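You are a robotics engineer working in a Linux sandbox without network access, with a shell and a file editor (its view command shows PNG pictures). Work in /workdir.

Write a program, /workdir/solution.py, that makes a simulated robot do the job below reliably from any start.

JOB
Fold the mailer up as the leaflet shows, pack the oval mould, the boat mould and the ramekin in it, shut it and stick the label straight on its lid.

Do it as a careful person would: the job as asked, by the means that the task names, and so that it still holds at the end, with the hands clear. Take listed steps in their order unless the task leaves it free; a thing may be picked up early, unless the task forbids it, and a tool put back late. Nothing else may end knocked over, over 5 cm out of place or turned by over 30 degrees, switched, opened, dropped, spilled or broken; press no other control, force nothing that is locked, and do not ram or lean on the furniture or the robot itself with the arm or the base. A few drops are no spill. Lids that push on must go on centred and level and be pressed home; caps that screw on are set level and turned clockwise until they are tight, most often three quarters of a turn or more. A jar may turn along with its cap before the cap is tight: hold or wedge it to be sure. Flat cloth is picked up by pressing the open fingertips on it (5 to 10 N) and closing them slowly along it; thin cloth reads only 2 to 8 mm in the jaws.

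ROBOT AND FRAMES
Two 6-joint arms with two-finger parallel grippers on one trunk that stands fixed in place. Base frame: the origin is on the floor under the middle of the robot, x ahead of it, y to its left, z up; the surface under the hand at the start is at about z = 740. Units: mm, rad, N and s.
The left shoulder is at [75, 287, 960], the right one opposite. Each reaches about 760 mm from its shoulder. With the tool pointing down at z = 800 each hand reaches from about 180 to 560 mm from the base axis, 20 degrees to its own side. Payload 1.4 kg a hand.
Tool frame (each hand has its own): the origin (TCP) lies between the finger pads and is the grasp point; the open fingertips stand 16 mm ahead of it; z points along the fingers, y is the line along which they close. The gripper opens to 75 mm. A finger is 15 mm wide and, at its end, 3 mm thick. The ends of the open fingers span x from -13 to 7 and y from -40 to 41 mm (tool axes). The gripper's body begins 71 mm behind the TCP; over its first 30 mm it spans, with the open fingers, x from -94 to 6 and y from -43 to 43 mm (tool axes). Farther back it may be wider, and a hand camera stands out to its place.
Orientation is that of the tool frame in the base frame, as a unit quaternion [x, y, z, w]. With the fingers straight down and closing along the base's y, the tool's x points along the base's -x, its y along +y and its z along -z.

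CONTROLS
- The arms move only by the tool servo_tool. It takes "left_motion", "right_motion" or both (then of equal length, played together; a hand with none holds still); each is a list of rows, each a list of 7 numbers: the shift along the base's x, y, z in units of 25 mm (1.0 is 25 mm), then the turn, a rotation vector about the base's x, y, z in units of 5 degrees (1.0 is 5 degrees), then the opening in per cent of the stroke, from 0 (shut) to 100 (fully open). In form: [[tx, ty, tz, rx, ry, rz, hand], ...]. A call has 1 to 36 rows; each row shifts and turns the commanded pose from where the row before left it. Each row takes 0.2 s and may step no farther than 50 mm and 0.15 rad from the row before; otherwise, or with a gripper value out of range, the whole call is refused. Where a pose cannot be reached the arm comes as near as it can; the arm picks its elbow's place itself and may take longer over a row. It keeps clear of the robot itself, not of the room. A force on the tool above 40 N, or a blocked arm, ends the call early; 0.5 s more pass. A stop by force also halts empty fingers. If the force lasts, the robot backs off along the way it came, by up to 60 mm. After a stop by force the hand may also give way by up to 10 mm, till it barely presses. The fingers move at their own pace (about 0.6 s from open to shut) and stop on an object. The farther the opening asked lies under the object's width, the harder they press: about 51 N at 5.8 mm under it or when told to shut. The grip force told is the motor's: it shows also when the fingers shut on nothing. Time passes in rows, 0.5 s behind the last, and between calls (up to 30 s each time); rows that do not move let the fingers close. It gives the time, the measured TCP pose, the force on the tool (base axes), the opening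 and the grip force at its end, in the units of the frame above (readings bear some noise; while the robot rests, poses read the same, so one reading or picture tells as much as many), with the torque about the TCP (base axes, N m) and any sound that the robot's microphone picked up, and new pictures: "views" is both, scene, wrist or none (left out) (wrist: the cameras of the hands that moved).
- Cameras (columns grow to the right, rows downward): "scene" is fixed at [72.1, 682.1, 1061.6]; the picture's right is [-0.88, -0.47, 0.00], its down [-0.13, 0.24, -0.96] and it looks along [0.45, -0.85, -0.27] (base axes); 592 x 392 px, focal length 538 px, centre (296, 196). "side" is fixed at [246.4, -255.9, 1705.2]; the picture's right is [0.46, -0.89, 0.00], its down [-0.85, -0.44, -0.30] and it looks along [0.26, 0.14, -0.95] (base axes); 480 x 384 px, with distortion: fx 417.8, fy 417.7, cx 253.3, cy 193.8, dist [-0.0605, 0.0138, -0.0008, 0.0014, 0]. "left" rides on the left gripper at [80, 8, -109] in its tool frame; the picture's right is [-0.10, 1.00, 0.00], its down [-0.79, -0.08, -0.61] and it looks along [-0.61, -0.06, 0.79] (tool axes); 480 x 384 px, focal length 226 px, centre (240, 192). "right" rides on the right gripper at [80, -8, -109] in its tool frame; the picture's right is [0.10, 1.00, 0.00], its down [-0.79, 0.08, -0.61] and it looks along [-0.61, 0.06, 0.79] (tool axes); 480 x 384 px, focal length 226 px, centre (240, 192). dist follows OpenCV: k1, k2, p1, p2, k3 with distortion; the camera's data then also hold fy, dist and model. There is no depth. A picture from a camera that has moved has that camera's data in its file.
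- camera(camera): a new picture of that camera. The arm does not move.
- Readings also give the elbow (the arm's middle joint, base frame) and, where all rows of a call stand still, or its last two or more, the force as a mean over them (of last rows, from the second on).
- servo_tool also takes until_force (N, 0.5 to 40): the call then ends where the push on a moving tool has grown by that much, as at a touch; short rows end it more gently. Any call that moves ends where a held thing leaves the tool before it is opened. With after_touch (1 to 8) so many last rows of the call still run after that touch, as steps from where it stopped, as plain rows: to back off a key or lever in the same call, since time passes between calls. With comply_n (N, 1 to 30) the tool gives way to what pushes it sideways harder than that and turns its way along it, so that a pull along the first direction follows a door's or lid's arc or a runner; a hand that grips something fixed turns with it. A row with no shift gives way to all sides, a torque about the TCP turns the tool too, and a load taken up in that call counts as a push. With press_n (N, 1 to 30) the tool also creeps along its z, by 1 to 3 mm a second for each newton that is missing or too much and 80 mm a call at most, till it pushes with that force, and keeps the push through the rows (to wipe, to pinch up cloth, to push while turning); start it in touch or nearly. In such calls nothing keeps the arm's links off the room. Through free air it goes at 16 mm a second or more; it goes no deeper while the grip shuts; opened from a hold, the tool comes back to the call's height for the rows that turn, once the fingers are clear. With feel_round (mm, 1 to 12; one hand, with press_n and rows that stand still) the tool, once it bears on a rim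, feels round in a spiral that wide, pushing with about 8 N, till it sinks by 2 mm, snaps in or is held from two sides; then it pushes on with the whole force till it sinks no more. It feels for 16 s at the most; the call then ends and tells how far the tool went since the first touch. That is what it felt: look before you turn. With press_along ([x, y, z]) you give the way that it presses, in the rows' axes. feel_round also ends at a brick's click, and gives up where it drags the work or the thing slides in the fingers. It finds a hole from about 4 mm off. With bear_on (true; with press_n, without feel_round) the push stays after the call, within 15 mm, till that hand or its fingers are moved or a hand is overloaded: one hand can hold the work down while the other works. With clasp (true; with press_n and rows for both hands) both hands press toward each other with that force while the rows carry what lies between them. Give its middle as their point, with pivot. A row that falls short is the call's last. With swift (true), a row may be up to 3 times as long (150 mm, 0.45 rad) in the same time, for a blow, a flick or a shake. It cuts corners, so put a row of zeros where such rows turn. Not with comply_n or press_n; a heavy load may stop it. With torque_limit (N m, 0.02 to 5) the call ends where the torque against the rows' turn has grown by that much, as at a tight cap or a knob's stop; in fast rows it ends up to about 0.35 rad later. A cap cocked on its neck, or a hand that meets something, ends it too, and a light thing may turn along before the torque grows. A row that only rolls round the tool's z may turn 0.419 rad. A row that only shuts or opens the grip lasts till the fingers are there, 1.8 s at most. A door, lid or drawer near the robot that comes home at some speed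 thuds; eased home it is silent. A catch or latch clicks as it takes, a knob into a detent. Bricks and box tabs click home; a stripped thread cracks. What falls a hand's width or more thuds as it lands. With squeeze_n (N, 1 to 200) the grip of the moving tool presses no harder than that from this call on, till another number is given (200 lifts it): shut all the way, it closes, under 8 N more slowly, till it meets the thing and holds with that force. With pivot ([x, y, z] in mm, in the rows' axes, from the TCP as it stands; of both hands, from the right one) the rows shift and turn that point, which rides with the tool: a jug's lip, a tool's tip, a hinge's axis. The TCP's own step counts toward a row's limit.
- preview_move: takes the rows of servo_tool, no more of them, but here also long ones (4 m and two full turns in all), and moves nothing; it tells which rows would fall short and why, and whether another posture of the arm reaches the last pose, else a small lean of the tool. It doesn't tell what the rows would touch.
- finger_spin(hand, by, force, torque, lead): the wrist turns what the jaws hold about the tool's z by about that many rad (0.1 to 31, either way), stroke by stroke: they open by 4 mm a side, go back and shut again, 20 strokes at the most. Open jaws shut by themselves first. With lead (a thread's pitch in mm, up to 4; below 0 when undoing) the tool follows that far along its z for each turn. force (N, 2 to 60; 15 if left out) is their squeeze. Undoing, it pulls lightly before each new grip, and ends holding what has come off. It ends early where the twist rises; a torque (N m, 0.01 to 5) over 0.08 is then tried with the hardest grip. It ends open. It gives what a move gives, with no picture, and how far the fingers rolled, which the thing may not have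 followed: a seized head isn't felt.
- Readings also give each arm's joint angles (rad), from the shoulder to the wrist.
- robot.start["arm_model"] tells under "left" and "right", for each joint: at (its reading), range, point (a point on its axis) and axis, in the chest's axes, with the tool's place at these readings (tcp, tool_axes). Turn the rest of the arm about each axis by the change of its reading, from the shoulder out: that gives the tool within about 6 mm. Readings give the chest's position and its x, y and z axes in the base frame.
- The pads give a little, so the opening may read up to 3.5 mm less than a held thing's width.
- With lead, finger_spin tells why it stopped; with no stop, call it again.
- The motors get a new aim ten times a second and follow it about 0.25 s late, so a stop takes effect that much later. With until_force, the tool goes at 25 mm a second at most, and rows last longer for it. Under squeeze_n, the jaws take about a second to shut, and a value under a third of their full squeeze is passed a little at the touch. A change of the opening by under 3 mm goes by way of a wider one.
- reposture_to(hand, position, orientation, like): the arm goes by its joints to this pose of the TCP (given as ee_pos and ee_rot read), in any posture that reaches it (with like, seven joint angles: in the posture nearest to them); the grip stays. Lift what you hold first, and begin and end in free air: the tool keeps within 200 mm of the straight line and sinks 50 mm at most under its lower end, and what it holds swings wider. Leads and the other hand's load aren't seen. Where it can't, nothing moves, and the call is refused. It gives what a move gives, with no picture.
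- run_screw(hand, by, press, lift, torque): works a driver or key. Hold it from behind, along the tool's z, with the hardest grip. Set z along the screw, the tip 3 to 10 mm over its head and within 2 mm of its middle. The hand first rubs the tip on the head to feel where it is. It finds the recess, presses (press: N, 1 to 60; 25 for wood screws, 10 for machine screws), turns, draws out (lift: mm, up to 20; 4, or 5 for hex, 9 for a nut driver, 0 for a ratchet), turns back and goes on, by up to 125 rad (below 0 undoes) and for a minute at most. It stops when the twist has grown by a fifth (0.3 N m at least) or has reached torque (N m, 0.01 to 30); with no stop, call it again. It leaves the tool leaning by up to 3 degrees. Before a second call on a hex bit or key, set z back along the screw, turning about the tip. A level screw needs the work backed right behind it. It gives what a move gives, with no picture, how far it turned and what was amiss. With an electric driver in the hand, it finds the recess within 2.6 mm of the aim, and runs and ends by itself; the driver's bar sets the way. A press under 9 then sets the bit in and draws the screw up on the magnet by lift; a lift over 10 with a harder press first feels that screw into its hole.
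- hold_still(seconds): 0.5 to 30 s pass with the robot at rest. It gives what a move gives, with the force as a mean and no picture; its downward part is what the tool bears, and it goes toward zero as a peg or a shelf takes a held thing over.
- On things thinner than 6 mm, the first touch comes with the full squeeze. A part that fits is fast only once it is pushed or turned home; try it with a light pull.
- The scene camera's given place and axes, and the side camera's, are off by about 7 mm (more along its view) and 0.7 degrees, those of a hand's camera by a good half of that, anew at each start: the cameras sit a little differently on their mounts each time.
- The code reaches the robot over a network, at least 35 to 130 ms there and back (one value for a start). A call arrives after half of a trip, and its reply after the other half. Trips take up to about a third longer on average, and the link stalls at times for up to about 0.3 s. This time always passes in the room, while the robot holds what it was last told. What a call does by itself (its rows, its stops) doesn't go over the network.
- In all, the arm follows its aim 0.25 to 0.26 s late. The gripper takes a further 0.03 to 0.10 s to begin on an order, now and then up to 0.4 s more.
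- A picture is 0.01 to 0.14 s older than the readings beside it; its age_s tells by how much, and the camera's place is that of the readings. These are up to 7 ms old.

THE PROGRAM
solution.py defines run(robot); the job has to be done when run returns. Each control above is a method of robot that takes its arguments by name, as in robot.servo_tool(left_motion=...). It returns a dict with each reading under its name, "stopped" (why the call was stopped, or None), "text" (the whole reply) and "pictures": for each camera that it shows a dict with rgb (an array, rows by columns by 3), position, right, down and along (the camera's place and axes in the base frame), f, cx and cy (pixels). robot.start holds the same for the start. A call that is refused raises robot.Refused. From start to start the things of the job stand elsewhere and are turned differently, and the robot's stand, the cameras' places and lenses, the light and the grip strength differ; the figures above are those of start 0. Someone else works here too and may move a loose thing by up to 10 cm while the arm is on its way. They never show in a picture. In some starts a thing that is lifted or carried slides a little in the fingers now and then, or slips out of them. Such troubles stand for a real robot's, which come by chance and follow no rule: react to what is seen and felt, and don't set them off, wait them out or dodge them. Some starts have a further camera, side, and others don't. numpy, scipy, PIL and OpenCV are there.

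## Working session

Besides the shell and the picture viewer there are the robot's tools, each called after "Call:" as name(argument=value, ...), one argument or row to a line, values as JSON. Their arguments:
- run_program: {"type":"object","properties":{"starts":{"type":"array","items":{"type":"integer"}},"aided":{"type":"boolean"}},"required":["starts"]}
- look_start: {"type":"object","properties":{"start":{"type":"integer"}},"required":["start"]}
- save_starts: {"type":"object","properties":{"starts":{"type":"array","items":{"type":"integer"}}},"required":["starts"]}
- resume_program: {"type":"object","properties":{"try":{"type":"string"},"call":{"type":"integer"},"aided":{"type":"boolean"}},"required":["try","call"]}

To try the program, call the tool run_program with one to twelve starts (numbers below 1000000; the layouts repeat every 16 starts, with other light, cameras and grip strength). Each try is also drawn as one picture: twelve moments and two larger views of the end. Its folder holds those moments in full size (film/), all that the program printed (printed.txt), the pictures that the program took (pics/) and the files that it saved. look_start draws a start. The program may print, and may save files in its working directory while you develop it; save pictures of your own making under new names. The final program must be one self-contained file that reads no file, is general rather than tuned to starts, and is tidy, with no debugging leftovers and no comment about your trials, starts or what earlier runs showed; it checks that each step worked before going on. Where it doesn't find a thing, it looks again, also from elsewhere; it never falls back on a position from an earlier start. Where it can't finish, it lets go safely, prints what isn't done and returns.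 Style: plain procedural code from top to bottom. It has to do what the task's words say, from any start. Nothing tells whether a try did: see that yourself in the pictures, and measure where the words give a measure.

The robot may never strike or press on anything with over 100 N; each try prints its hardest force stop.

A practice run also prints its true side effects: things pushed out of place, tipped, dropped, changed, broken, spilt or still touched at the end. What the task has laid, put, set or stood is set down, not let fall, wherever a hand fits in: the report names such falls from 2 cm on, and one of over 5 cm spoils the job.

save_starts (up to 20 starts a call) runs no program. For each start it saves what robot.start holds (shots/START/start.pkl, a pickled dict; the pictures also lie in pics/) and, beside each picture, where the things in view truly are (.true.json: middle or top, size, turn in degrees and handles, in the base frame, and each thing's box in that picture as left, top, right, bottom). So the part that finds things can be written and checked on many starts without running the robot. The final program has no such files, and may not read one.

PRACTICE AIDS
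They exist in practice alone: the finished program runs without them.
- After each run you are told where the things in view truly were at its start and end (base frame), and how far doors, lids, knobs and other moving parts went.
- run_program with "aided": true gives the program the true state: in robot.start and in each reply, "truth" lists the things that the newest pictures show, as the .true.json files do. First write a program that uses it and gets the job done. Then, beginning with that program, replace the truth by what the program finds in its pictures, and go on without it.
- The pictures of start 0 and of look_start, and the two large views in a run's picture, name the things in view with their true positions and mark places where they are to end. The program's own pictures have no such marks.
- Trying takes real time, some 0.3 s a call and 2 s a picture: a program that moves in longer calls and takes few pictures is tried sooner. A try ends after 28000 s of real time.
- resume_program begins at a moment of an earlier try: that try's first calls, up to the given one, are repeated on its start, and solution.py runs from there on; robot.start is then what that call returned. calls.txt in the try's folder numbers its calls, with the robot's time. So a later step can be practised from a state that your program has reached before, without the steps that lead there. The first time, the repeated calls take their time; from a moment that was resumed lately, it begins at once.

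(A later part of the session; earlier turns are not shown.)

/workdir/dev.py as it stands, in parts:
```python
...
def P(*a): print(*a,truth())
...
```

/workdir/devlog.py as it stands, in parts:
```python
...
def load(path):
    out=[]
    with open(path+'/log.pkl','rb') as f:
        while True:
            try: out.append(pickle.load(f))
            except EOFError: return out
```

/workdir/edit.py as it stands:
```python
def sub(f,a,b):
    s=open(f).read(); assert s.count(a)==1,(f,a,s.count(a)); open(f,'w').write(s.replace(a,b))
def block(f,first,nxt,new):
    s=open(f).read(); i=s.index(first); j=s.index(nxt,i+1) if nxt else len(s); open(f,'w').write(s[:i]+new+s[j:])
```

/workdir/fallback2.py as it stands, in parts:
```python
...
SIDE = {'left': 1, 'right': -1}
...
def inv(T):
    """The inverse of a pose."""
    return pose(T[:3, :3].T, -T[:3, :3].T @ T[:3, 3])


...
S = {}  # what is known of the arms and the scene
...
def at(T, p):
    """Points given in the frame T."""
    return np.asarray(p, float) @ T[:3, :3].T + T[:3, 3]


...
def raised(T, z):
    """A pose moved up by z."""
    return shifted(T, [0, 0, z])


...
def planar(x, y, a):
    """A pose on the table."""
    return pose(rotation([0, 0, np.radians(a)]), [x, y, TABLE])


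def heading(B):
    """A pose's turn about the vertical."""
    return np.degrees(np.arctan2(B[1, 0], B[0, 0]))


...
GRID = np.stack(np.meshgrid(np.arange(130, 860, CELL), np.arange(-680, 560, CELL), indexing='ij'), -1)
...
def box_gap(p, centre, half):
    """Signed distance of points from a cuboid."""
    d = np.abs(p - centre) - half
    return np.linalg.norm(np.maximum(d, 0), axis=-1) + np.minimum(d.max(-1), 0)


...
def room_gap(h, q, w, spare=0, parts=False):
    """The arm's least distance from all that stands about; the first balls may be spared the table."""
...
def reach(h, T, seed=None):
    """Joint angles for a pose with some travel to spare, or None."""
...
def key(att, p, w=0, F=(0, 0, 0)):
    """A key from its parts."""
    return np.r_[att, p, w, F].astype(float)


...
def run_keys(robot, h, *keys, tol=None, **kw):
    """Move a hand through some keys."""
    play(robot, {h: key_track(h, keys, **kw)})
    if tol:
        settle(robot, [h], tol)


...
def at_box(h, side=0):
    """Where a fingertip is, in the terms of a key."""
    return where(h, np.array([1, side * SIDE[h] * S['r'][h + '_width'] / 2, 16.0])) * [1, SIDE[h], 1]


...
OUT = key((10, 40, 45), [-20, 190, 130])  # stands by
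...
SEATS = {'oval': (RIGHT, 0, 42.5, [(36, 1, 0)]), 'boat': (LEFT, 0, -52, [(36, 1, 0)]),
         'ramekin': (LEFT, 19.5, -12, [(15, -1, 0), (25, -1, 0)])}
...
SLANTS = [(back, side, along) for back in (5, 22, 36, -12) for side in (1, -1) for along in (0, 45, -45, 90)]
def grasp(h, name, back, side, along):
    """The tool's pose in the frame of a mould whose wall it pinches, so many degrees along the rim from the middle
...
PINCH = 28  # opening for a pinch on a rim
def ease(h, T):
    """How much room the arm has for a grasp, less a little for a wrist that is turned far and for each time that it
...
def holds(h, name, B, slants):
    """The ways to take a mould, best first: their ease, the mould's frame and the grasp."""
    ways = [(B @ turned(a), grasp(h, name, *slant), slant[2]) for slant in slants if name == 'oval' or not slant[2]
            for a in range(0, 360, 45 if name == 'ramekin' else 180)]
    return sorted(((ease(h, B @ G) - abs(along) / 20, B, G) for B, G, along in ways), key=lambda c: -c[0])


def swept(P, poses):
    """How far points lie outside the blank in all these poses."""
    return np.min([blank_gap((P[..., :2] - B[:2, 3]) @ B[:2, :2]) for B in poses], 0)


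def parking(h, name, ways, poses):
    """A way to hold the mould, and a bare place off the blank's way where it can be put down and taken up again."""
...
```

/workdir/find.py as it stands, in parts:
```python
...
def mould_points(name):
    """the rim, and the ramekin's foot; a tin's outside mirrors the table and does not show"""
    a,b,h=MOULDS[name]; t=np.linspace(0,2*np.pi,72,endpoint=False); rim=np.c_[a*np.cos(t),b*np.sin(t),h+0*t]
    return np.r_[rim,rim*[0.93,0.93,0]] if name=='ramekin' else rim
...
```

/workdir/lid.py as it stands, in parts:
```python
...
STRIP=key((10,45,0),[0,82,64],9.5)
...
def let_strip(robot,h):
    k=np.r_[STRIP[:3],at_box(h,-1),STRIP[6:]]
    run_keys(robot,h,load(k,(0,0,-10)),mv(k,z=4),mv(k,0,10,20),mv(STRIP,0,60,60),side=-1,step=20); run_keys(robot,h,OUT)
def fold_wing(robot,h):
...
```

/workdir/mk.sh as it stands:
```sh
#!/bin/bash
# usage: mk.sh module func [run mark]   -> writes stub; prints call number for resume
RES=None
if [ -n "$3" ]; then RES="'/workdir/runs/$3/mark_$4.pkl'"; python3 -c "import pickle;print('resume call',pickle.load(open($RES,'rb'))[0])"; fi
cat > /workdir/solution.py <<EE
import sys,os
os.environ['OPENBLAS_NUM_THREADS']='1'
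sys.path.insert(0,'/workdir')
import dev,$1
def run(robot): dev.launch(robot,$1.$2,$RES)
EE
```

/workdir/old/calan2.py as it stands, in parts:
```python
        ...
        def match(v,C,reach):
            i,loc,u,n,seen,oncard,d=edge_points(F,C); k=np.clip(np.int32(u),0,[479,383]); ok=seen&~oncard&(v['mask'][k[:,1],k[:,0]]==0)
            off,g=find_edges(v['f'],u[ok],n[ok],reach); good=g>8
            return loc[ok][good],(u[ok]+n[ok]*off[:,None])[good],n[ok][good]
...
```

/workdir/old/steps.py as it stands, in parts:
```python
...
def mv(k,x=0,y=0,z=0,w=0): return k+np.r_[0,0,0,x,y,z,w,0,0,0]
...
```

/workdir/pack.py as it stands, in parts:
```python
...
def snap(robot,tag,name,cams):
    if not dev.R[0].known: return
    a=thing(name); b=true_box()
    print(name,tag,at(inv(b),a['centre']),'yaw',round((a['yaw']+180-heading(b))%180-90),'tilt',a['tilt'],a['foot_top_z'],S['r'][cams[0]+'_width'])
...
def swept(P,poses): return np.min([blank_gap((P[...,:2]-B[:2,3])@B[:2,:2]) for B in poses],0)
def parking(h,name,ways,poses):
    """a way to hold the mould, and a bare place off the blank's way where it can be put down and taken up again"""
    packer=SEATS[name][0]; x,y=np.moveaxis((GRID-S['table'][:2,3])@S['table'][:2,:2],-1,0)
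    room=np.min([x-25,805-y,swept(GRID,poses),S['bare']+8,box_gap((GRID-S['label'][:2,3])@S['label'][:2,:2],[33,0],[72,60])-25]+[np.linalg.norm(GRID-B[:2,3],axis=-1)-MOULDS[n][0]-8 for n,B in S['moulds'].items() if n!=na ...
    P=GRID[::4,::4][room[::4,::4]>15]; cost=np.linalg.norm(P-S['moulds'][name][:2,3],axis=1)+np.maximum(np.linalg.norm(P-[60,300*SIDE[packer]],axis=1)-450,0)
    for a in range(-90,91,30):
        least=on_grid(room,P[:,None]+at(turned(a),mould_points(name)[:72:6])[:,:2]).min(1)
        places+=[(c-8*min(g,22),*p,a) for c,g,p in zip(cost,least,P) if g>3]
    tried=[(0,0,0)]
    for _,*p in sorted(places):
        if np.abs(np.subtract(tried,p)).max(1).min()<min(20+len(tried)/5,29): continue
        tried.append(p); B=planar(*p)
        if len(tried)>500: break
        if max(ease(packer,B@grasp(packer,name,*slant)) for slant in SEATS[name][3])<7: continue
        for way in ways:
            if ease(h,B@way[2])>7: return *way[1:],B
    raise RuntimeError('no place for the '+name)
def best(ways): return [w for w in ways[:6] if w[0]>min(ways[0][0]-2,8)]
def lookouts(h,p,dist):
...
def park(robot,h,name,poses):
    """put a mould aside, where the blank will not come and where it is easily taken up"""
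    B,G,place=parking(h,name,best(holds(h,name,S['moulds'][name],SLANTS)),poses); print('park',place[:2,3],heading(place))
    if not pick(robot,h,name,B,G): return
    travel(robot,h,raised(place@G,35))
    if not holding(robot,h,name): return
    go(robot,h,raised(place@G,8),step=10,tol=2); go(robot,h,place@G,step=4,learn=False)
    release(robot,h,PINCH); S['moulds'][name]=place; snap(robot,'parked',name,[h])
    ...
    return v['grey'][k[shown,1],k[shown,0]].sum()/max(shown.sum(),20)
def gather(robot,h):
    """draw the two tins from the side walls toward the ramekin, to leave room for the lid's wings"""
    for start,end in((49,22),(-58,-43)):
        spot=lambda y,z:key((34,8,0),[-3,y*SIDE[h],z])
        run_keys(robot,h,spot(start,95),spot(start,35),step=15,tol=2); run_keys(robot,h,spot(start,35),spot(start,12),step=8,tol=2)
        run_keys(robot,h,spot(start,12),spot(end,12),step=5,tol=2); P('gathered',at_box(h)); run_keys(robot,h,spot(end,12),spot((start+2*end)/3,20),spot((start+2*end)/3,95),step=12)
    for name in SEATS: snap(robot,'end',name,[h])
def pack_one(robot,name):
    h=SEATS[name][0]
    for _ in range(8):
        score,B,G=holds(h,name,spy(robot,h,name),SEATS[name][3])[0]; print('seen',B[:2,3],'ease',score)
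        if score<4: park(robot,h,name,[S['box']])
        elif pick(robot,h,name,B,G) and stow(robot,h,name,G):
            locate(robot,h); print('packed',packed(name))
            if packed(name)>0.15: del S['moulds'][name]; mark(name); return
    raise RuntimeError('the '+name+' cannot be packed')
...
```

View /tmp/m.png

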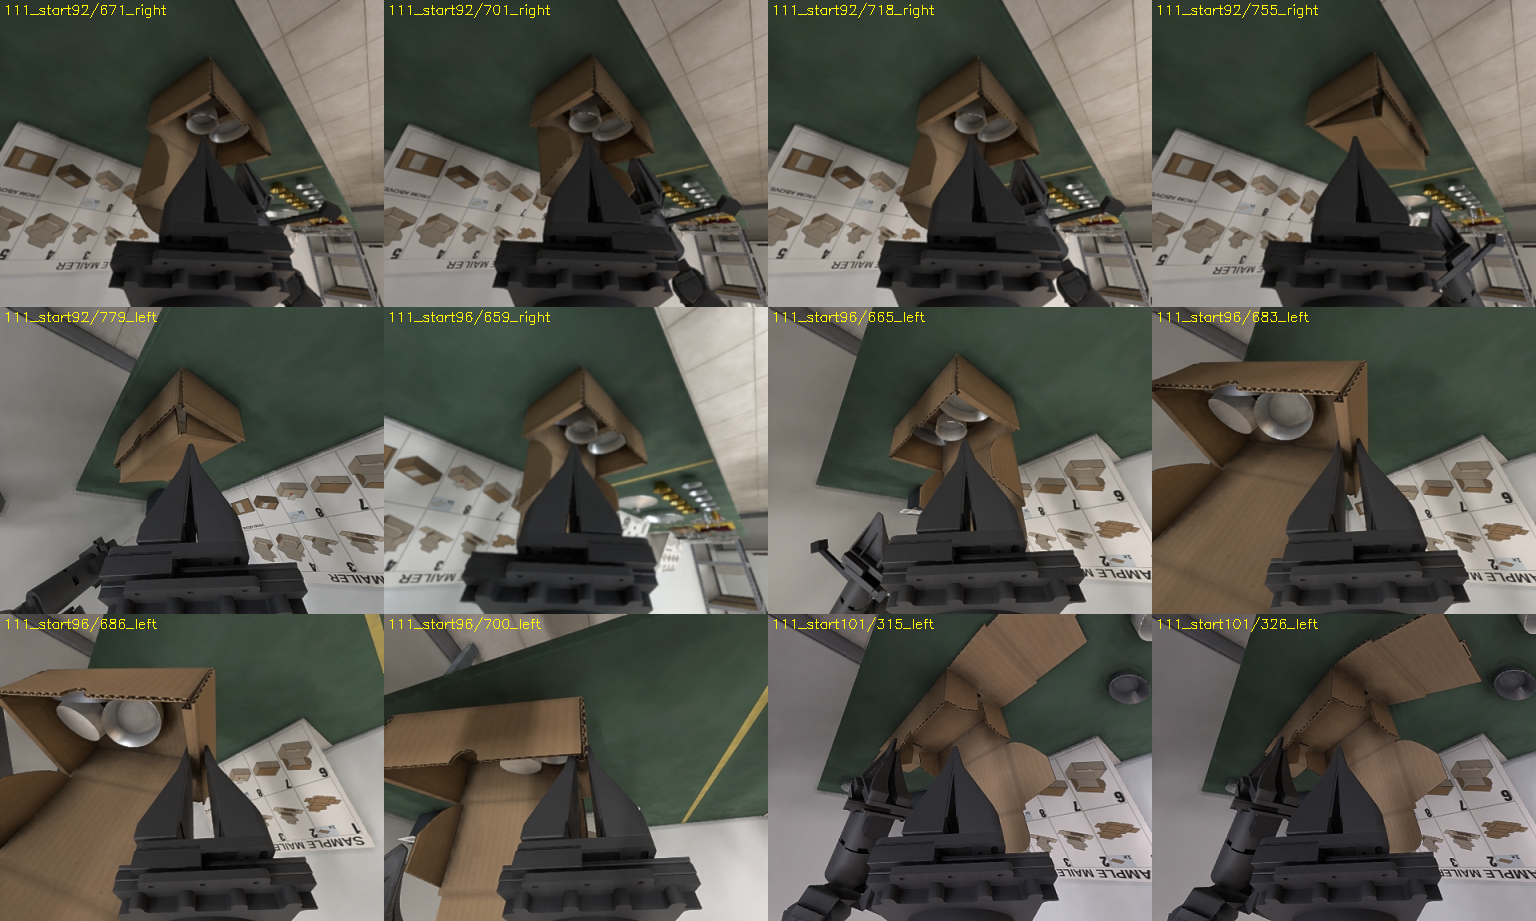

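```bash
cd /workdir && grep -n "^MOULDS" -A8 find.py | cut -c1-260; cat > t49.py <<'E'
import glob,re,sys,numpy as np
from job import *
for f in sorted(glob.glob('runs/%s*/out.txt'%sys.argv[1])):
    o={}
    for l in open(f):
        m=re.match(r'\d+ (oval|boat|ramekin) (off|end) \[(.*?)\] yaw (-?\d+) tilt (\d+)',l)
        if m:
            x,y,z=map(float,m[3].split()); P_=at(planar(x,y,int(m[4])+90),mould_points(m[1])[:72]); lo,hi=P_.min(0),P_.max(0)
            o[m[1],m[2]]=f'{lo[0]:4.0f}..{hi[0]:3.0f} y{lo[1]:4.0f}..{hi[1]:3.0f} a{(int(m[4])+180)%180-90:3d}' if m[1]!='ramekin' else f'{x:3.0f} {y:3.0f}'
    print(f[5:16],*[o.get((n,t),'')+' |' for n in SEATS for t in('off','end')])
E
python3 t49.py 110; python3 t49.py 108
```

```text
2:MOULDS={'oval':(40.5,27,19),'boat':(41,17,17),'ramekin':(26,26,22)}
3-CELL=3.0
4-GRID=np.stack(np.meshgrid(np.arange(130,860,CELL),np.arange(-680,560,CELL),indexing='ij'),-1)
5-PATCH=np.stack(np.meshgrid(*[np.arange(-22,23)*CELL]*2,indexing='ij'),-1)
6-def mean_over(image,shape): return cv2.filter2D(image,-1,np.float32(shape/shape.sum()))
7-def tinted(v):
8-    if 'grey' not in v:
9-        rg,gb,total=chroma(v['rgb']); green=(rg<-0.035)&(gb>0.015)
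10-        v.update(grey=np.clip((0.075-gb-0.5*np.abs(rg))/0.065,0,1),green=green,light=total/np.median(total[green] if green.any() else total))
110_start80  -28.. 26 y  11.. 91 a-84 |  -28.. 27 y   4.. 84 a-82 |  -19.. 16 y-102..-20 a 83 |  -22.. 13 y -85.. -4 a 81 |  17  -8 |  17  -6 |
110_start81  -29.. 25 y  12.. 93 a-84 |  -30.. 25 y   6.. 86 a-82 |  -16.. 19 y-101..-19 a 84 |  -21.. 18 y -87.. -7 a 74 |  14  -6 |  14  -6 |
110_start82  -29.. 25 y  11.. 91 a-84 |  -30.. 25 y   5.. 85 a-82 |  -13.. 21 y-103..-21 a 86 |  -20.. 20 y -89.. -9 a 74 |  14  -6 |  14  -6 |
110_start83  -29.. 25 y  11.. 91 a-84 |  -31.. 23 y   3.. 83 a-82 |  -20.. 14 y-103..-21 a 84 |  -24.. 12 y -87.. -7 a 80 |  16  -9 |  16  -9 |
110_start84  -27.. 27 y  11.. 91 a-82 |  -30.. 25 y   5.. 85 a-78 |  -16.. 18 y-100..-18 a 84 |  -22.. 16 y -90..-10 a 76 |  15  -9 |  15 -10 |
110_start85  -27.. 27 y  11.. 91 a-82 |  -28.. 28 y   5.. 85 a-79 |   -8.. 26 y-102..-20 a 86 |  -18.. 24 y -88..-10 a 72 |  18  -7 |  18  -7 |
110_start86  -29.. 25 y  13.. 93 a-83 |  -30.. 25 y   7.. 87 a-79 |  -15.. 20 y-102..-20 a 84 |  -19.. 19 y -87.. -7 a 77 |  20  -7 |  20  -6 |
110_start87  -28.. 28 y  13.. 93 a-80 |  -29.. 27 y   5.. 85 a-79 |  -10.. 24 y-100..-18 a 84 |  -18.. 24 y -85.. -7 a 72 |  16  -8 |  16  -6 |
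110_start88  -31.. 23 y   9.. 89 a-85 |  -32.. 22 y   4.. 84 a-85 |  -10.. 24 y-100..-18 a-89 |  -19.. 23 y -86.. -8 a 72 |  16  -4 |  16  -4 |
110_start89  -27.. 27 y  11.. 91 a-82 |  -29.. 27 y   4.. 84 a-79 |  -14.. 20 y-101..-19 a 84 |  -23.. 19 y -89..-11 a 70 |  14 -17 |  15 -12 |
110_start90  -26.. 28 y  11.. 91 a-83 |  -27.. 28 y   6.. 86 a-81 |  -16.. 18 y -99..-17 a 84 |  -24.. 14 y -87.. -7 a 77 |  18  -6 |  18  -6 |
110_start91  -26.. 29 y  11.. 91 a-82 |  -27.. 28 y   5.. 85 a-79 |  -16.. 19 y-102..-20 a 84 |  -20.. 19 y -89.. -9 a 76 |  17  -7 |  17  -7 |
108_start68  -26.. 28 y  12.. 92 a-81 |  -28.. 28 y   6.. 86 a-76 |  -17.. 18 y-102..-20 a 84 |  -23.. 15 y -86.. -6 a 76 |  15  -9 |  15  -8 |
108_start69  -25.. 29 y  11.. 91 a-85 |  -27.. 28 y   5.. 85 a-81 |  -12.. 22 y-101..-19 a-90 |  -20.. 19 y -86.. -6 a 75 |  17  -8 |  17  -7 |
108_start70  -28.. 26 y  13.. 93 a-82 |  -29.. 26 y   7.. 87 a-80 |  -16.. 19 y-102..-20 a 84 |  -18.. 19 y -86.. -6 a 79 |  20  -7 |  21  -7 |
108_start71  -29.. 25 y  12.. 92 a-81 |  -30.. 26 y   4.. 84 a-74 |  -18.. 16 y-101..-19 a 87 |  -23.. 13 y -83.. -3 a 80 |  17 -10 |  17  -7 |
108_start72  -30.. 24 y  11.. 92 a-86 |  -30.. 24 y   4.. 84 a-83 |  -10.. 24 y-100..-18 a-87 |  -20.. 24 y -88..-12 a 67 |  16  -7 |  16  -7 |
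108_start73  -25.. 29 y  11.. 91 a-81 |  -27.. 29 y   4.. 84 a-76 |  -15.. 19 y-100..-18 a 84 |  -23.. 21 y -93..-15 a 69 |  13 -18 |  14 -15 |
108_start74  -26.. 28 y  10.. 90 a-83 |  -28.. 27 y   5.. 85 a-78 |  -15.. 20 y-103..-21 a 83 |  -22.. 18 y -87.. -9 a 73 |  16  -9 |  16  -9 |
108_start75  -25.. 31 y  12.. 92 a-78 |  -24.. 32 y   0.. 80 a-76 |  -16.. 19 y-102..-20 a 84 |  -21.. 17 y -89.. -9 a 78 |  16  -9 |  16 -11 |
108_start76  -30.. 25 y  13.. 93 a-80 |  -29.. 26 y   6.. 86 a-79 |  -20.. 14 y-101..-19 a 85 |  -22.. 15 y -87.. -7 a 78 |  16 -10 |  16  -9 |
108_start77  -26.. 29 y  11.. 91 a-80 |  -23.. 32 y   0.. 80 a-78 |  -13.. 21 y -99..-17 a 85 |  -24.. 17 y -86.. -8 a 72 |  16  -7 |  17 -10 |
108_start78  -28.. 28 y   9.. 89 a-80 |  |  |  |  |  |
108_start79  -29.. 25 y  11.. 91 a-84 |  -28.. 27 y   4.. 84 a-82 |  -14.. 20 y-101..-19 a 85 |  -21.. 19 y -86.. -8 a 73 |   8  -5 |   9  -7 |
```

```bash
cd /workdir && sed -i 's/int(m\[4\])+90)/int(m[4]))/; s/(int(m\[4\])+180)%180-90/int(m[4])/; s/for t in(.off.,.end.)/for t in("end",)/' t49.py; python3 t49.py 110; cat > t50.py <<'E'
import glob,sys,devlog,numpy as np,re
from job import *
for d in sorted(glob.glob('runs/%s*'%sys.argv[1])):
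    marks={int(l.split()[0]):l.split()[2] for l in open(d+'/out.txt') if re.match(r'\d+ MARK (_pack|wingL|wingR|strip|flap|shut)',l)}; known={}; out=[]
    for e in devlog.load(d):
        known.update({a['name']:a for a in e['r'].get('truth') or []})
        if e['n'] in marks:
            b=known['mailer']; B=planar(*b['centre'][:2],b['yaw']+90); s=marks[e['n']][:5]
            for n in('oval','boat'):
                a=known[n+' mould']; P_=at(inv(B)@planar(*a['centre'][:2],a['yaw']+90),mould_points(n)[:72]); s+=f' {P_[:,0].min():3.0f},{np.abs(P_[:,1]).max():2.0f}'
            out.append(s+' |')
    print(d[-2:],*out)
E
python3 t50.py 110
```

```text
110_start80  -41.. 40 y  17.. 71 a  8 |  -45.. 36 y -62..-26 a -9 |  17  -6 |
110_start81  -43.. 38 y  19.. 74 a  8 |  -41.. 38 y -67..-27 a-16 |  14  -6 |
110_start82  -43.. 38 y  18.. 72 a  8 |  -40.. 39 y -69..-29 a-16 |  14  -6 |
110_start83  -44.. 36 y  16.. 70 a  8 |  -46.. 34 y -65..-29 a-10 |  16  -9 |
110_start84  -42.. 38 y  17.. 73 a 12 |  -43.. 37 y -69..-31 a-14 |  15 -10 |
110_start85  -40.. 40 y  17.. 73 a 11 |  -36.. 42 y -70..-28 a-18 |  18  -7 |
110_start86  -42.. 38 y  19.. 75 a 11 |  -40.. 40 y -66..-28 a-13 |  20  -6 |
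110_start87  -41.. 39 y  17.. 73 a 11 |  -36.. 42 y -67..-25 a-18 |  16  -6 |
110_start88  -45.. 35 y  17.. 71 a  5 |  -37.. 41 y -68..-26 a-18 |  16  -4 |
110_start89  -41.. 39 y  16.. 72 a 11 |  -41.. 37 y -71..-29 a-20 |  15 -12 |
110_start90  -39.. 41 y  19.. 73 a  9 |  -45.. 35 y -66..-28 a-13 |  18  -6 |
110_start91  -39.. 41 y  17.. 73 a 11 |  -41.. 39 y -68..-30 a-14 |  17  -7 |
80 _pack -41,71 -45,62 | wingL -42,71 -47,62 | wingR -45,71 -49,62 | strip -44,71 -49,62 | flap -45,72 -50,62 | shut -45,72 -42,64 |
81 _pack -43,74 -41,67 | wingL -43,74 -41,67 | wingR -44,73 -43,68 | strip -44,74 -42,68 | flap -45,74 -42,68 | shut -45,73 -42,68 |
82 _pack -43,72 -40,69 | wingL -45,74 -45,68 | wingR -46,74 -45,69 | strip -45,74 -45,69 | flap -45,74 -45,70 | shut -45,73 -45,70 |
83 _pack -44,70 -46,65 | wingL -45,71 -47,65 | wingR -46,71 -45,66 | strip -48,72 -45,66 | flap -47,72 -46,66 | shut -47,72 -45,66 |
84 _pack -42,73 -43,69 | wingL -45,74 -48,68 | wingR -45,74 -49,68 | strip -46,74 -48,69 | flap -46,73 -48,69 | strip -47,74 -48,69 | flap -46,74 -47,69 | shut -46,74 -48,69 |
85 _pack -40,73 -36,70 | wingL -40,73 -37,70 | wingR -42,72 -37,70 | strip -41,74 -38,70 | flap -41,74 -38,70 | shut -41,73 -38,70 |
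86 _pack -42,75 -40,66 | wingL -44,74 -42,66 | wingR -47,73 -46,66 | strip -47,75 -47,66 | flap -47,75 -47,66 | shut -47,75 -47,66 |
87 _pack -41,73 -36,67 | wingL -43,73 -38,66 | wingR -45,72 -41,68 | strip -46,73 -41,68 | flap -45,73 -40,68 | shut -45,73 -41,68 |
88 _pack -45,71 -37,68 | wingL -47,72 -40,67 | wingR -50,72 -42,67 | strip -49,72 -42,68 | flap -49,72 -42,68 | shut -41,73 -41,68 |
89 _pack -41,72 -41,71 | wingL -41,73 -44,71 | wingR -42,73 -46,70 | strip -42,74 -46,70 | flap -42,73 -46,71 | shut -42,72 -46,71 |
90 _pack -39,73 -45,66 | wingL -39,73 -45,66 | wingR -40,74 -44,66 | strip -40,73 -44,67 | flap -40,73 -44,66 | shut -41,73 -45,67 |
91 _pack -39,73 -41,68 | wingL -39,74 -42,67 | wingR -40,73 -42,68 | strip -40,74 -42,67 | flap -40,73 -41,68 | shut -40,74 -41,67 |
```

```bash
cd /workdir && grep -h "park \|seen " runs/108_start77/out.txt runs/105_start61/out.txt runs/106_start61/out.txt runs/104_start45/out.txt 2>/dev/null | cut -c1-100; cat > t51.py <<'E'
import pickle,sys,time
from job import *
S.update(pickle.load(open('runs/%s/mark__fold_sides.pkl'%sys.argv[1],'rb'))[1]); S['standing']=True; S['wanted']=name='oval'; h=R
S['box']=planar(394,25,-2); print(S['moulds'][name][:2,3],heading(S['moulds'][name]),S['table'][:2,3],S['label'][:2,3])
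print('direct',[(round(c[0],1)) for c in holds(h,name,S['moulds'][name],SEATS[name][3])])
ways=holds(h,name,S['moulds'][name],SLANTS); print([round(w[0],1) for w in ways[:10]]); ways=best(ways); poses=[S['box']]
x,y=np.moveaxis((GRID-S['table'][:2,3])@S['table'][:2,:2],-1,0)
room=np.min([x-25,805-y,swept(GRID,poses),S['bare']+8,box_gap((GRID-S['label'][:2,3])@S['label'][:2,:2],[33,0],[72,60])-25],0)
for i in range(36,140,5): print(int(GRID[i,0,0]),''.join('#' if room[i,j]<3 else '+' if room[i,j]<15 else '.' for j in range(60,220,3)))
print(GRID[0,60,1],GRID[0,219,1])
t=time.time(); B,G,place=parking(h,name,ways,poses); print(place[:2,3],heading(place),time.time()-t,ease(h,place@G),ease(h,place@grasp(h,name,36,1,0)))
E
python3 t51.py 108_start77
```

```text
328 seen [ 326.  -247.5] ease 3.4163700164008874
328 park [ 322. -296.] -59.99999999999999
347 seen [ 321.4 -297.9] ease 3.2743012387220034
347 park [ 346. -344.] -59.99999999999999
371 seen [ 344.6 -344.4] ease 12.82536846904038
418 seen [589.7 231.3] ease -1000.0
418 park [514. 244.] -59.99999999999999
446 seen [514.3 244. ] ease 12.745639875962706
483 seen [397.6 318.5] ease 13.999250182860246
336 seen [ 327.4 -246.6] ease 3.6095426644231576
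336 park [ 346. -344.] -59.99999999999999
356 seen [ 345.5 -345. ] ease 13.382984116145693
401 seen [588.2 233. ] ease -1000.0
401 park [514. 244.] -59.99999999999999
430 seen [513.5 243.2] ease 12.807163247878643
471 seen [396.3 318.7] ease 13.99981379127147
335 seen [ 325.6 -246.4] ease 3.334970000134831
335 park [ 322. -296.] -59.99999999999999
354 seen [ 323.5 -296.9] ease 6.868982633142283
406 seen [588.  232.2] ease -1000.0
406 park [514. 244.] -59.99999999999999
427 seen [520.3 237.3] ease 13.369418145015898
461 seen [396.3 318.6] ease 13.993886613125458
[ 328.3 -246.9] -85.33569554511539 [ 263.5 -429.3] [ 477.3 -300.7]
direct [np.float64(0.8), -1000.0]
[np.float64(12.8), np.float64(11.9), np.float64(11.7), np.float64(11.7), np.float64(11.6), np.float64(11.5), np.float64(11.4), np.float64(11.2), np.float64(11.2), np.float64(11.2)]
238 ######################################################
253 ######################################################
268 ######################################################
283 #############################################++#######
298 ++++++++++++++++++++++++++++++++...........+##########
313 +++++++++...............+++++++++..........+##########
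328 +++++++++..............+++++++++++.+++++++++##########
343 +++++++++..............++++++++++++###################
358 +++++++++...............+++++++++.+###################
373 +++++++++.........................+###################
388 +++++++++...............++++++....+###################
403 +++++++++...........+++#######+...+###################
418 +++++++++.......+++############+..+###################
433 +++++++++...+++################++.+###################
448 +++++++++..+####################+...++++++++##########
463 +++++++++.++#####################+........++##########
478 +++++++++..+#####################++.......++##########
493 +++++++++..++#####################+........+++########
508 ++++++++++..+######################+.........++#######
523 ++++++++++...+#####################++.......++########
538 ++++++++++...++#####################+......+##########
-500.0 -23.0
[ 322. -296.] -59.99999999999999 0.7470908164978027 10.548112849897961 12.304691152342722
```

```bash
cd /workdir && cat > t52.py <<'E'
exec(open('t51.py').read().split("for i in range(36")[0])
G=grasp(h,name,36,1,0); B=holds(h,name,S['moulds'][name],SEATS[name][3])[0][1]
for z in(0,25,55,90): q=reach(h,raised(B@G,z)); print(np.degrees(q).round(),{k:v for k,v in room_gap(h,q,PINCH,6,True).items() if v<25})
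for a in(-90,-75,-60,-45,-30,0):
    print('a',a)
    for x_ in(310,330,350,370,390):
        o=[]
        for y_ in range(-380,-199,20):
            T=planar(x_,y_,a)@G; e=ease(h,T); k='x'
            if e>-500: k=min(((v,k) for z in(0,25,55,90) for k,v in room_gap(h,reach(h,raised(T,z)),PINCH,6,True).items()))[1][0]
            o.append(f'{max(e,-9):3.0f}{k}')
        print(x_,*o)
E
python3 t52.py 108_start77
```

```text
[ 328.3 -246.9] -85.33569554511539 [ 263.5 -429.3] [ 477.3 -300.7]
direct [np.float64(0.8), -1000.0]
[np.float64(12.8), np.float64(11.9), np.float64(11.7), np.float64(11.7), np.float64(11.6), np.float64(11.5), np.float64(11.4), np.float64(11.2), np.float64(11.2), np.float64(11.2)]
[ -2.  39. 109.  51.  56. -98.] {'feeder': 6}
[ -2.  36. 108.  56.  56. -98.] {'feeder': 18}
[ -2.  32. 106.  62.  56. -98.] {}
[ -2.  28. 103.  68.  56. -98.] {}
a -90
310  11w  10t   8t   7t  -9x  -9x  -9x  -9x  -9x  -9x
330  11w  10t   9t   7t   6t  -9x  -9x  -9x  -9x  -9x
350  10w  10t   9t   8t   7t  -9x  -9x  -9x  -9x  -9x
370  10w  10t   9t   8t   7t  -9x  -9x  -9x  -9x  -9x
390  10w  10t   9t   8f   7t   6t  -9x  -9x  -9x  -9x
a -75
310   5w  12w  12s  11s  10s   9s   7s   6s  -9x  -9x
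330   5w  12w  12t  11t  10t   9t   8t   7t  -9x  -9x
350   4w  12w  12t  11t  10t   9t   9t   8t   7t  -9x
370   4w  12w  12t  11t  10t  10t   9t   8t   7b   6b
390   3w  12w  12t  11t  11t  10t   9t   8b   8b  -0b
a -60
310  -9w   7s   6s   6s   5s   5s   4s   3s   2s   2s
330  -9w   9w  13s  13s  12s  12s  11s  11s  10s   9s
350  -9w   8w  13w  13t  12t  12t  12t  11t  10t  10t
370  -9w   7w  13w  13t  13t  12t  12t  11t  11t  10t
390  -9w   7w  13w  13t  13t  12t  12t  11t  11t  10t
a -45
310  -9w  -9s  -9s  -9s  -9s  -9s  -9s  -9s  -9s  -9s
330  -9w  -4w   3s   3s   3s   3s   3s   2s   2s   1s
350  -9w  -4w  14w  14s  14s  13s  13s  13s  12s  12s
370  -9w  -5w  14w  14w  14t  13t  13t  13t  13t  12t
390  -9w  -5w  14w  14w  14t  13f  13t  13t  13t  12t
a -30
310  -9w  -9s  -9s  -9s  -9s  -9s  -9s  -9s  -9s  -9s
330  -9w  -9w  -9s  -9s  -9s  -9s  -9s  -9s  -9s  -9s
350  -9w  -9w   5w   9s   9s   9s   9s   9s   9s   9s
370  -9w  -9w   5w  14w  14s  14s  14s  14s  14s  13s
390  -9w  -9w   4w  14w  14t  14f  14f  14t  14t  13t
a 0
310  -9w  -9w  -9w  -9s  -9s  -9s  -9s  -9s  -9s  -9s
330  -9w  -9w  -9w  -8w  -7s  -7s  -7s  -7s  -7s  -7s
350  -9w  -9w  -9w  -6w  13s  13s  13s  13s  13s  13s
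370  -9w  -9w  -9w  -5w  14w  14s  14s  14s  14f  14f
390  -9w  -9w  -9w  -4w  14w  14f  14f  14f  14f  14f
```

```bash
cd /workdir && for f in runs/108*/out.txt runs/110*/out.txt; do echo -n "${f:14:2} "; grep " felt \| over \[.*\] [0-9.]* .*@\| strip " $f | awk '/felt/{f=1} f' | sed 's/^[0-9]* //; s/@\[[0-9.]*, \([-0-9.]*\), [0-9.]*\] [-0-9]* /Y\1 /; s/\[[-0-9.]*, [-0-9.]*, [-0-9.]*\]//; s/[A-Za-z]*=[-0-9]* //g; s/felt \[ *[-0-9.]* */F/; s/over \[ *[-0-9.]* */O/; s/strip \[ *[-0-9.]* */S/; s/\]//; s/ t0//; s/\.0 / /g; s/\.0$//' | tr -s ' ' | tr '\n' '|'; echo; done
```

```text
68 F83. 53.9 Y8|O87.7 75.3 10.1 Y6|S82.3 60.5 10.5 Y6|S83.7 54.2 Y6|
69 F80.9 56.2 Y-35|O87.9 74.9 9.9 Y-36|S79.9 59.1 9.8 Y-39|S81.7 52.7 Y-39|F82.9 54.3 Y-47|O88.9 74. 8.9 Y-48|S99. 29.1 8.9 Y-48|F82.9 52.2 Y-53|O88.9 74.9 9.9 Y-53|S84.2 58.7 10.7 Y-53|S85.8 51.2 Y-53|
70 F83. 53.6 Y-37|O88.4 74.7 10.1 Y-38|S82.5 60.7 10.8 Y-39|S86. 51.6 Y-39|
71 F84.5 52. Y36|O88. 74.8 9.6 Y36|S82.7 60.9 10.4 Y36|S82.8 56.1 Y36|
72 F81.6 55. Y-34|O88. 75.5 9.7 Y-35|S82.3 59.1 10.7 Y-35|S112.9 5.1 Y-38|F81.7 54.8 Y-41|O87.2 76.4 10.1 Y-42|S82.3 58.2 10.4 Y-42|S84.5 50.9 Y-42|F82.7 53.1 Y-49|O88.5 74.4 10.1 Y-50|S83.5 58.7 10.7 Y-50|S84.9 52.2 Y-50|
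73 F82.2 54.4 Y-46|O88.7 75.1 10 Y-47|S81.6 60.4 10.2 Y-48|S83.6 53.4 Y-48|
74 F83. 55.5 Y8|O88.2 74.8 10.2 Y7|S82.4 60.7 10.7 Y7|S84.8 54.3 Y7|
75 F82.2 52.3 Y16|O88.7 75.4 8.6 Y16|S84.1 60.7 9.2 Y16|S85. 56.8 Y16|F82.7 49.7 Y11|O88.1 75.2 9.9 Y11|S83.3 60.9 10.7 Y11|S84.6 55.4 Y11|
76 F81.9 52.3 Y-10|O88.4 75.4 9.1 Y-10|S83.1 62.3 9.9 Y-10|S84.1 56.4 Y-10|
77 F82.6 51.7 Y17|O88.5 74.1 9.6 Y16|S83.1 59.3 10.3 Y16|S84. 53.8 Y16|
78 
79 F82.8 51.3 Y40|O88.4 74.7 8.7 Y40|S83.3 61.7 9.1 Y40|S84.4 56.6 Y40|
80 F83.6 51.6 Y3|O88.1 75. 9.7 Y3|S82.4 62.1 10.2 Y2|S82.6 58.8 Y2|
81 F83.7 52.5 Y8|O89.2 73.6 9.3 Y8|S82.6 62.2 9.9 Y7|S83.6 57.3 Y7|
82 F82.4 52.7 Y-6|O88.6 74.6 9.9 Y-7|S82.5 63.1 10.6 Y-7|S82.6 57.6 Y-8|
83 F81.4 53.5 Y-39|O88. 76.2 10 Y-41|S81.6 60.9 10.4 Y-41|S81.9 55.8 Y-41|
84 F82.2 51.4 Y5|O87.6 75.9 9.2 Y5|S84.6 63.1 9.8 Y5|S84.9 58.7 Y5|F83.4 51.2 Y0|O89. 74.7 8.7 Y0|S83.3 62.1 9.4 Y-1|S85. 54.9 Y-1|
85 F81.3 53. Y-36|O87.1 77.4 10 Y-36|S81.3 61.7 9.7 Y-39|S83.9 53.7 Y-39|
86 F82.7 53.8 Y-36|O88.5 74.3 10.2 Y-37|S81.2 60.7 10.3 Y-38|S84.5 52.9 Y-38|
87 F84.5 50.9 Y36|O88.3 76.5 10.2 Y36|S83.4 61.5 10.9 Y36|S82.8 58.5 Y36|
88 F82.9 52.9 Y-34|O88.2 75.5 10.2 Y-34|S82.4 60.4 10.5 Y-34|S85.3 54.2 Y-35|
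89 F82.7 54.6 Y-43|O87.2 74.9 10.1 Y-44|S82.1 59.7 10.2 Y-44|S84.2 54.4 Y-44|
90 F84.8 51.8 Y9|O87.7 75.5 9.1 Y9|S83. 61.1 9.9 Y8|S83.1 55.5 Y8|
91 F82.6 54.5 Y13|O88.9 75.9 10 Y12|S83.2 60.5 10.4 Y12|S83.4 54.6 Y12|
```

```bash
cd /workdir && cat > /tmp/e.py <<'E'
from edit import sub,block
block('pack.py',"def gather(","def pack_one(",'''def gather(robot,h):
    """draw the two tins back from the front wall and in from the side walls, to leave room for the lid's flap and wings"""
    for out,start,end in((14,49,21),(28,-60,-46)):
        spot=lambda x,y,z:key((22,out,90),[x,y*SIDE[h],z]); middle=(start+2*end)/3
        run_keys(robot,h,spot(5,start,95),spot(5,start,35),step=15,tol=2); run_keys(robot,h,spot(5,start,35),spot(5,start,12),step=8,tol=2)
        run_keys(robot,h,spot(5,start,12),spot(41,start,12),step=6,tol=2); P('backed',at_box(h)); snap(robot,'back','oval' if start>0 else 'boat',[h])
        run_keys(robot,h,spot(41,start,12),spot(8,start,12),spot(8,end,12),step=6,tol=2); P('gathered',at_box(h))
        run_keys(robot,h,spot(8,end,12),spot(8,middle,20),spot(8,middle,95),step=12)
    for name in SEATS: snap(robot,'end',name,[h])
''')
sub('pack.py',"def parking(h,name,ways,poses):","def parking(h,name,ways,poses,need):")
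sub('pack.py',"for a in range(-90,91,30):","for a in range(-90,91,30 if need>5 else 15):")
sub('pack.py',"<min(20+len(tried)/5,29)","<min(13+need+len(tried)/5,15+2*need)")
sub('pack.py',"for slant in SEATS[name][3])<7: continue","for slant in SEATS[name][3])<need: continue")
sub('pack.py',"""            if ease(h,B@way[2])>7: return *way[1:],B
    raise RuntimeError('no place for the '+name)
""","""            if ease(h,B@way[2])>need: return *way[1:],B
""")
sub('pack.py',"""    B,G,place=parking(h,name,best(holds(h,name,S['moulds'][name],SLANTS)),poses); print""","""    ways=holds(h,name,S['moulds'][name],SLANTS); fair=[w for w in ways[:20] if w[0]>2]
    found=parking(h,name,best(ways),poses,7) or parking(h,name,fair,poses,7) or parking(h,name,fair,poses,2)
    if not found: raise RuntimeError('there is no place to put the '+name+' aside')
    B,G,place=found; print""")
sub('pack.py',"""    for _ in range(8):
        score""","""    for again in range(8):
        score""")
sub('pack.py',"if score<4: park","if score<(2 if again else 3): park")
sub('lid.py',"mv(k,z=4),mv(k,0,10,20),mv(STRIP,0,60,60),side=-1,step=20)","mv(k,z=4),mv(k,0,3,8,22),mv(k,0,15,28,22),mv(STRIP,0,60,60,22),side=-1,step=15)")
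E
PYTHONPATH=. python3 /tmp/e.py; cat > x5.py <<'E'
from job import *
def run(robot):
    gather(robot,L); run_keys(robot,L,OUT)
E
./mk.sh x5 run 110_start88 ramekin; cat dry.py | head -30
```

```text
resume call 494
import sys,pickle,builtins,time,traceback,types
import chain,core,dev,room,begin,seen,pack,label,lid,steps,pre,ops,cal,find
from chain import *
MODS=[sys.modules[n] for n in 'chain core room begin seen pack label lid steps pre ops cal find'.split()]; REP={}
def put(name,f):
    for m in MODS: setattr(m,name,f)
def who():
    f=sys._getframe(2)
    while f.f_code.co_name in('go','run_keys','travel','both','press','push','settle','fplay','carry'): f=f.f_back
    return f.f_code.co_name
def note(k,v): k=(who(),k); REP[k]=min(REP.get(k,1e9),round(v))
def fplay(robot,tracks,*a,**k):
    n=max(map(len,tracks.values())); q={h:joints(h) for h in HANDS}; w={h:S[h]['grip'] for h in HANDS}
    for i in [*range(0,n,2),n-1]:
        for h,t in tracks.items():
            T,w[h],F=t[min(i,len(t)-1)]; q[h],e=ik(h,T,q[h]); read=q[h]-S[h]['off']; over=np.maximum(read-HI,LO-read).max()
            if e>2: note(h[0]+' reach',-e)
            if over>0.01: note(h[0]+' limit',-np.degrees(over))
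            for name,g in room_gap(h,q[h],w[h],6,True).items():
                if g<6 and name not in('box','lid'): note(h[0]+' '+name,g)
                if g<-5 and name=='feeder' and 'V' in sys.argv[0]+__import__('os').environ.get('V',''): out(who(),at(inv(S['box'])@T,TIP).round(),g,S['label'][:3,3].round(),round(heading(S['label'])),S['table'][:2,3].round())
        g=arms_gap(L,q[L],w[L],balls(R,q[R],w[R]))
        if g<0: note('arms',g)
    for h,t in tracks.items():
        S[h].update(q=q[h]-S[h]['off']-sag(h,q[h]),aim=t[-1][0],grip=t[-1][1],F=t[-1][2]); S['r'][h+'_width']=max(t[-1][1],2.5)
    S['heard']=['click']; return S['r']
def fjaw(robot,h,w): S[h]['grip']=w; S['r'][h+'_width']=max(w,2.5); S['heard']=['click']; return w,0
put('play',fplay); put('jaw',fjaw); put('settle',lambda *a:None); put('look',lambda r,h:{}); put('P',lambda *a:None); put('W',lambda:''); put('A',lambda *a:''); put('mark',lambda n:None)
put('packed',lambda n:1); put('gaping',lambda:not S.get('gap') and not S.update(gap=1)); put('sight_box',lambda v:(1,S['box'],S['ang'],None)); put('audit',lambda *a:None); put('fold_seen',lambda v,f,n:S['ang'][n]); put('tinted',lambda v:v); put('keep',lambda *a:None)
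put('find_mould',lambda v,n,*a:(1,S['moulds'][n])); put('fit_mould',lambda v,n,B,*a:(B,1)); put('find_label',lambda v:S['label']); put("fit_label",lambda v,B,*a:B if a else None); put('measure_blank',lambda v,B:v.update(C=B,seen=np.eye(4)) or True)
```

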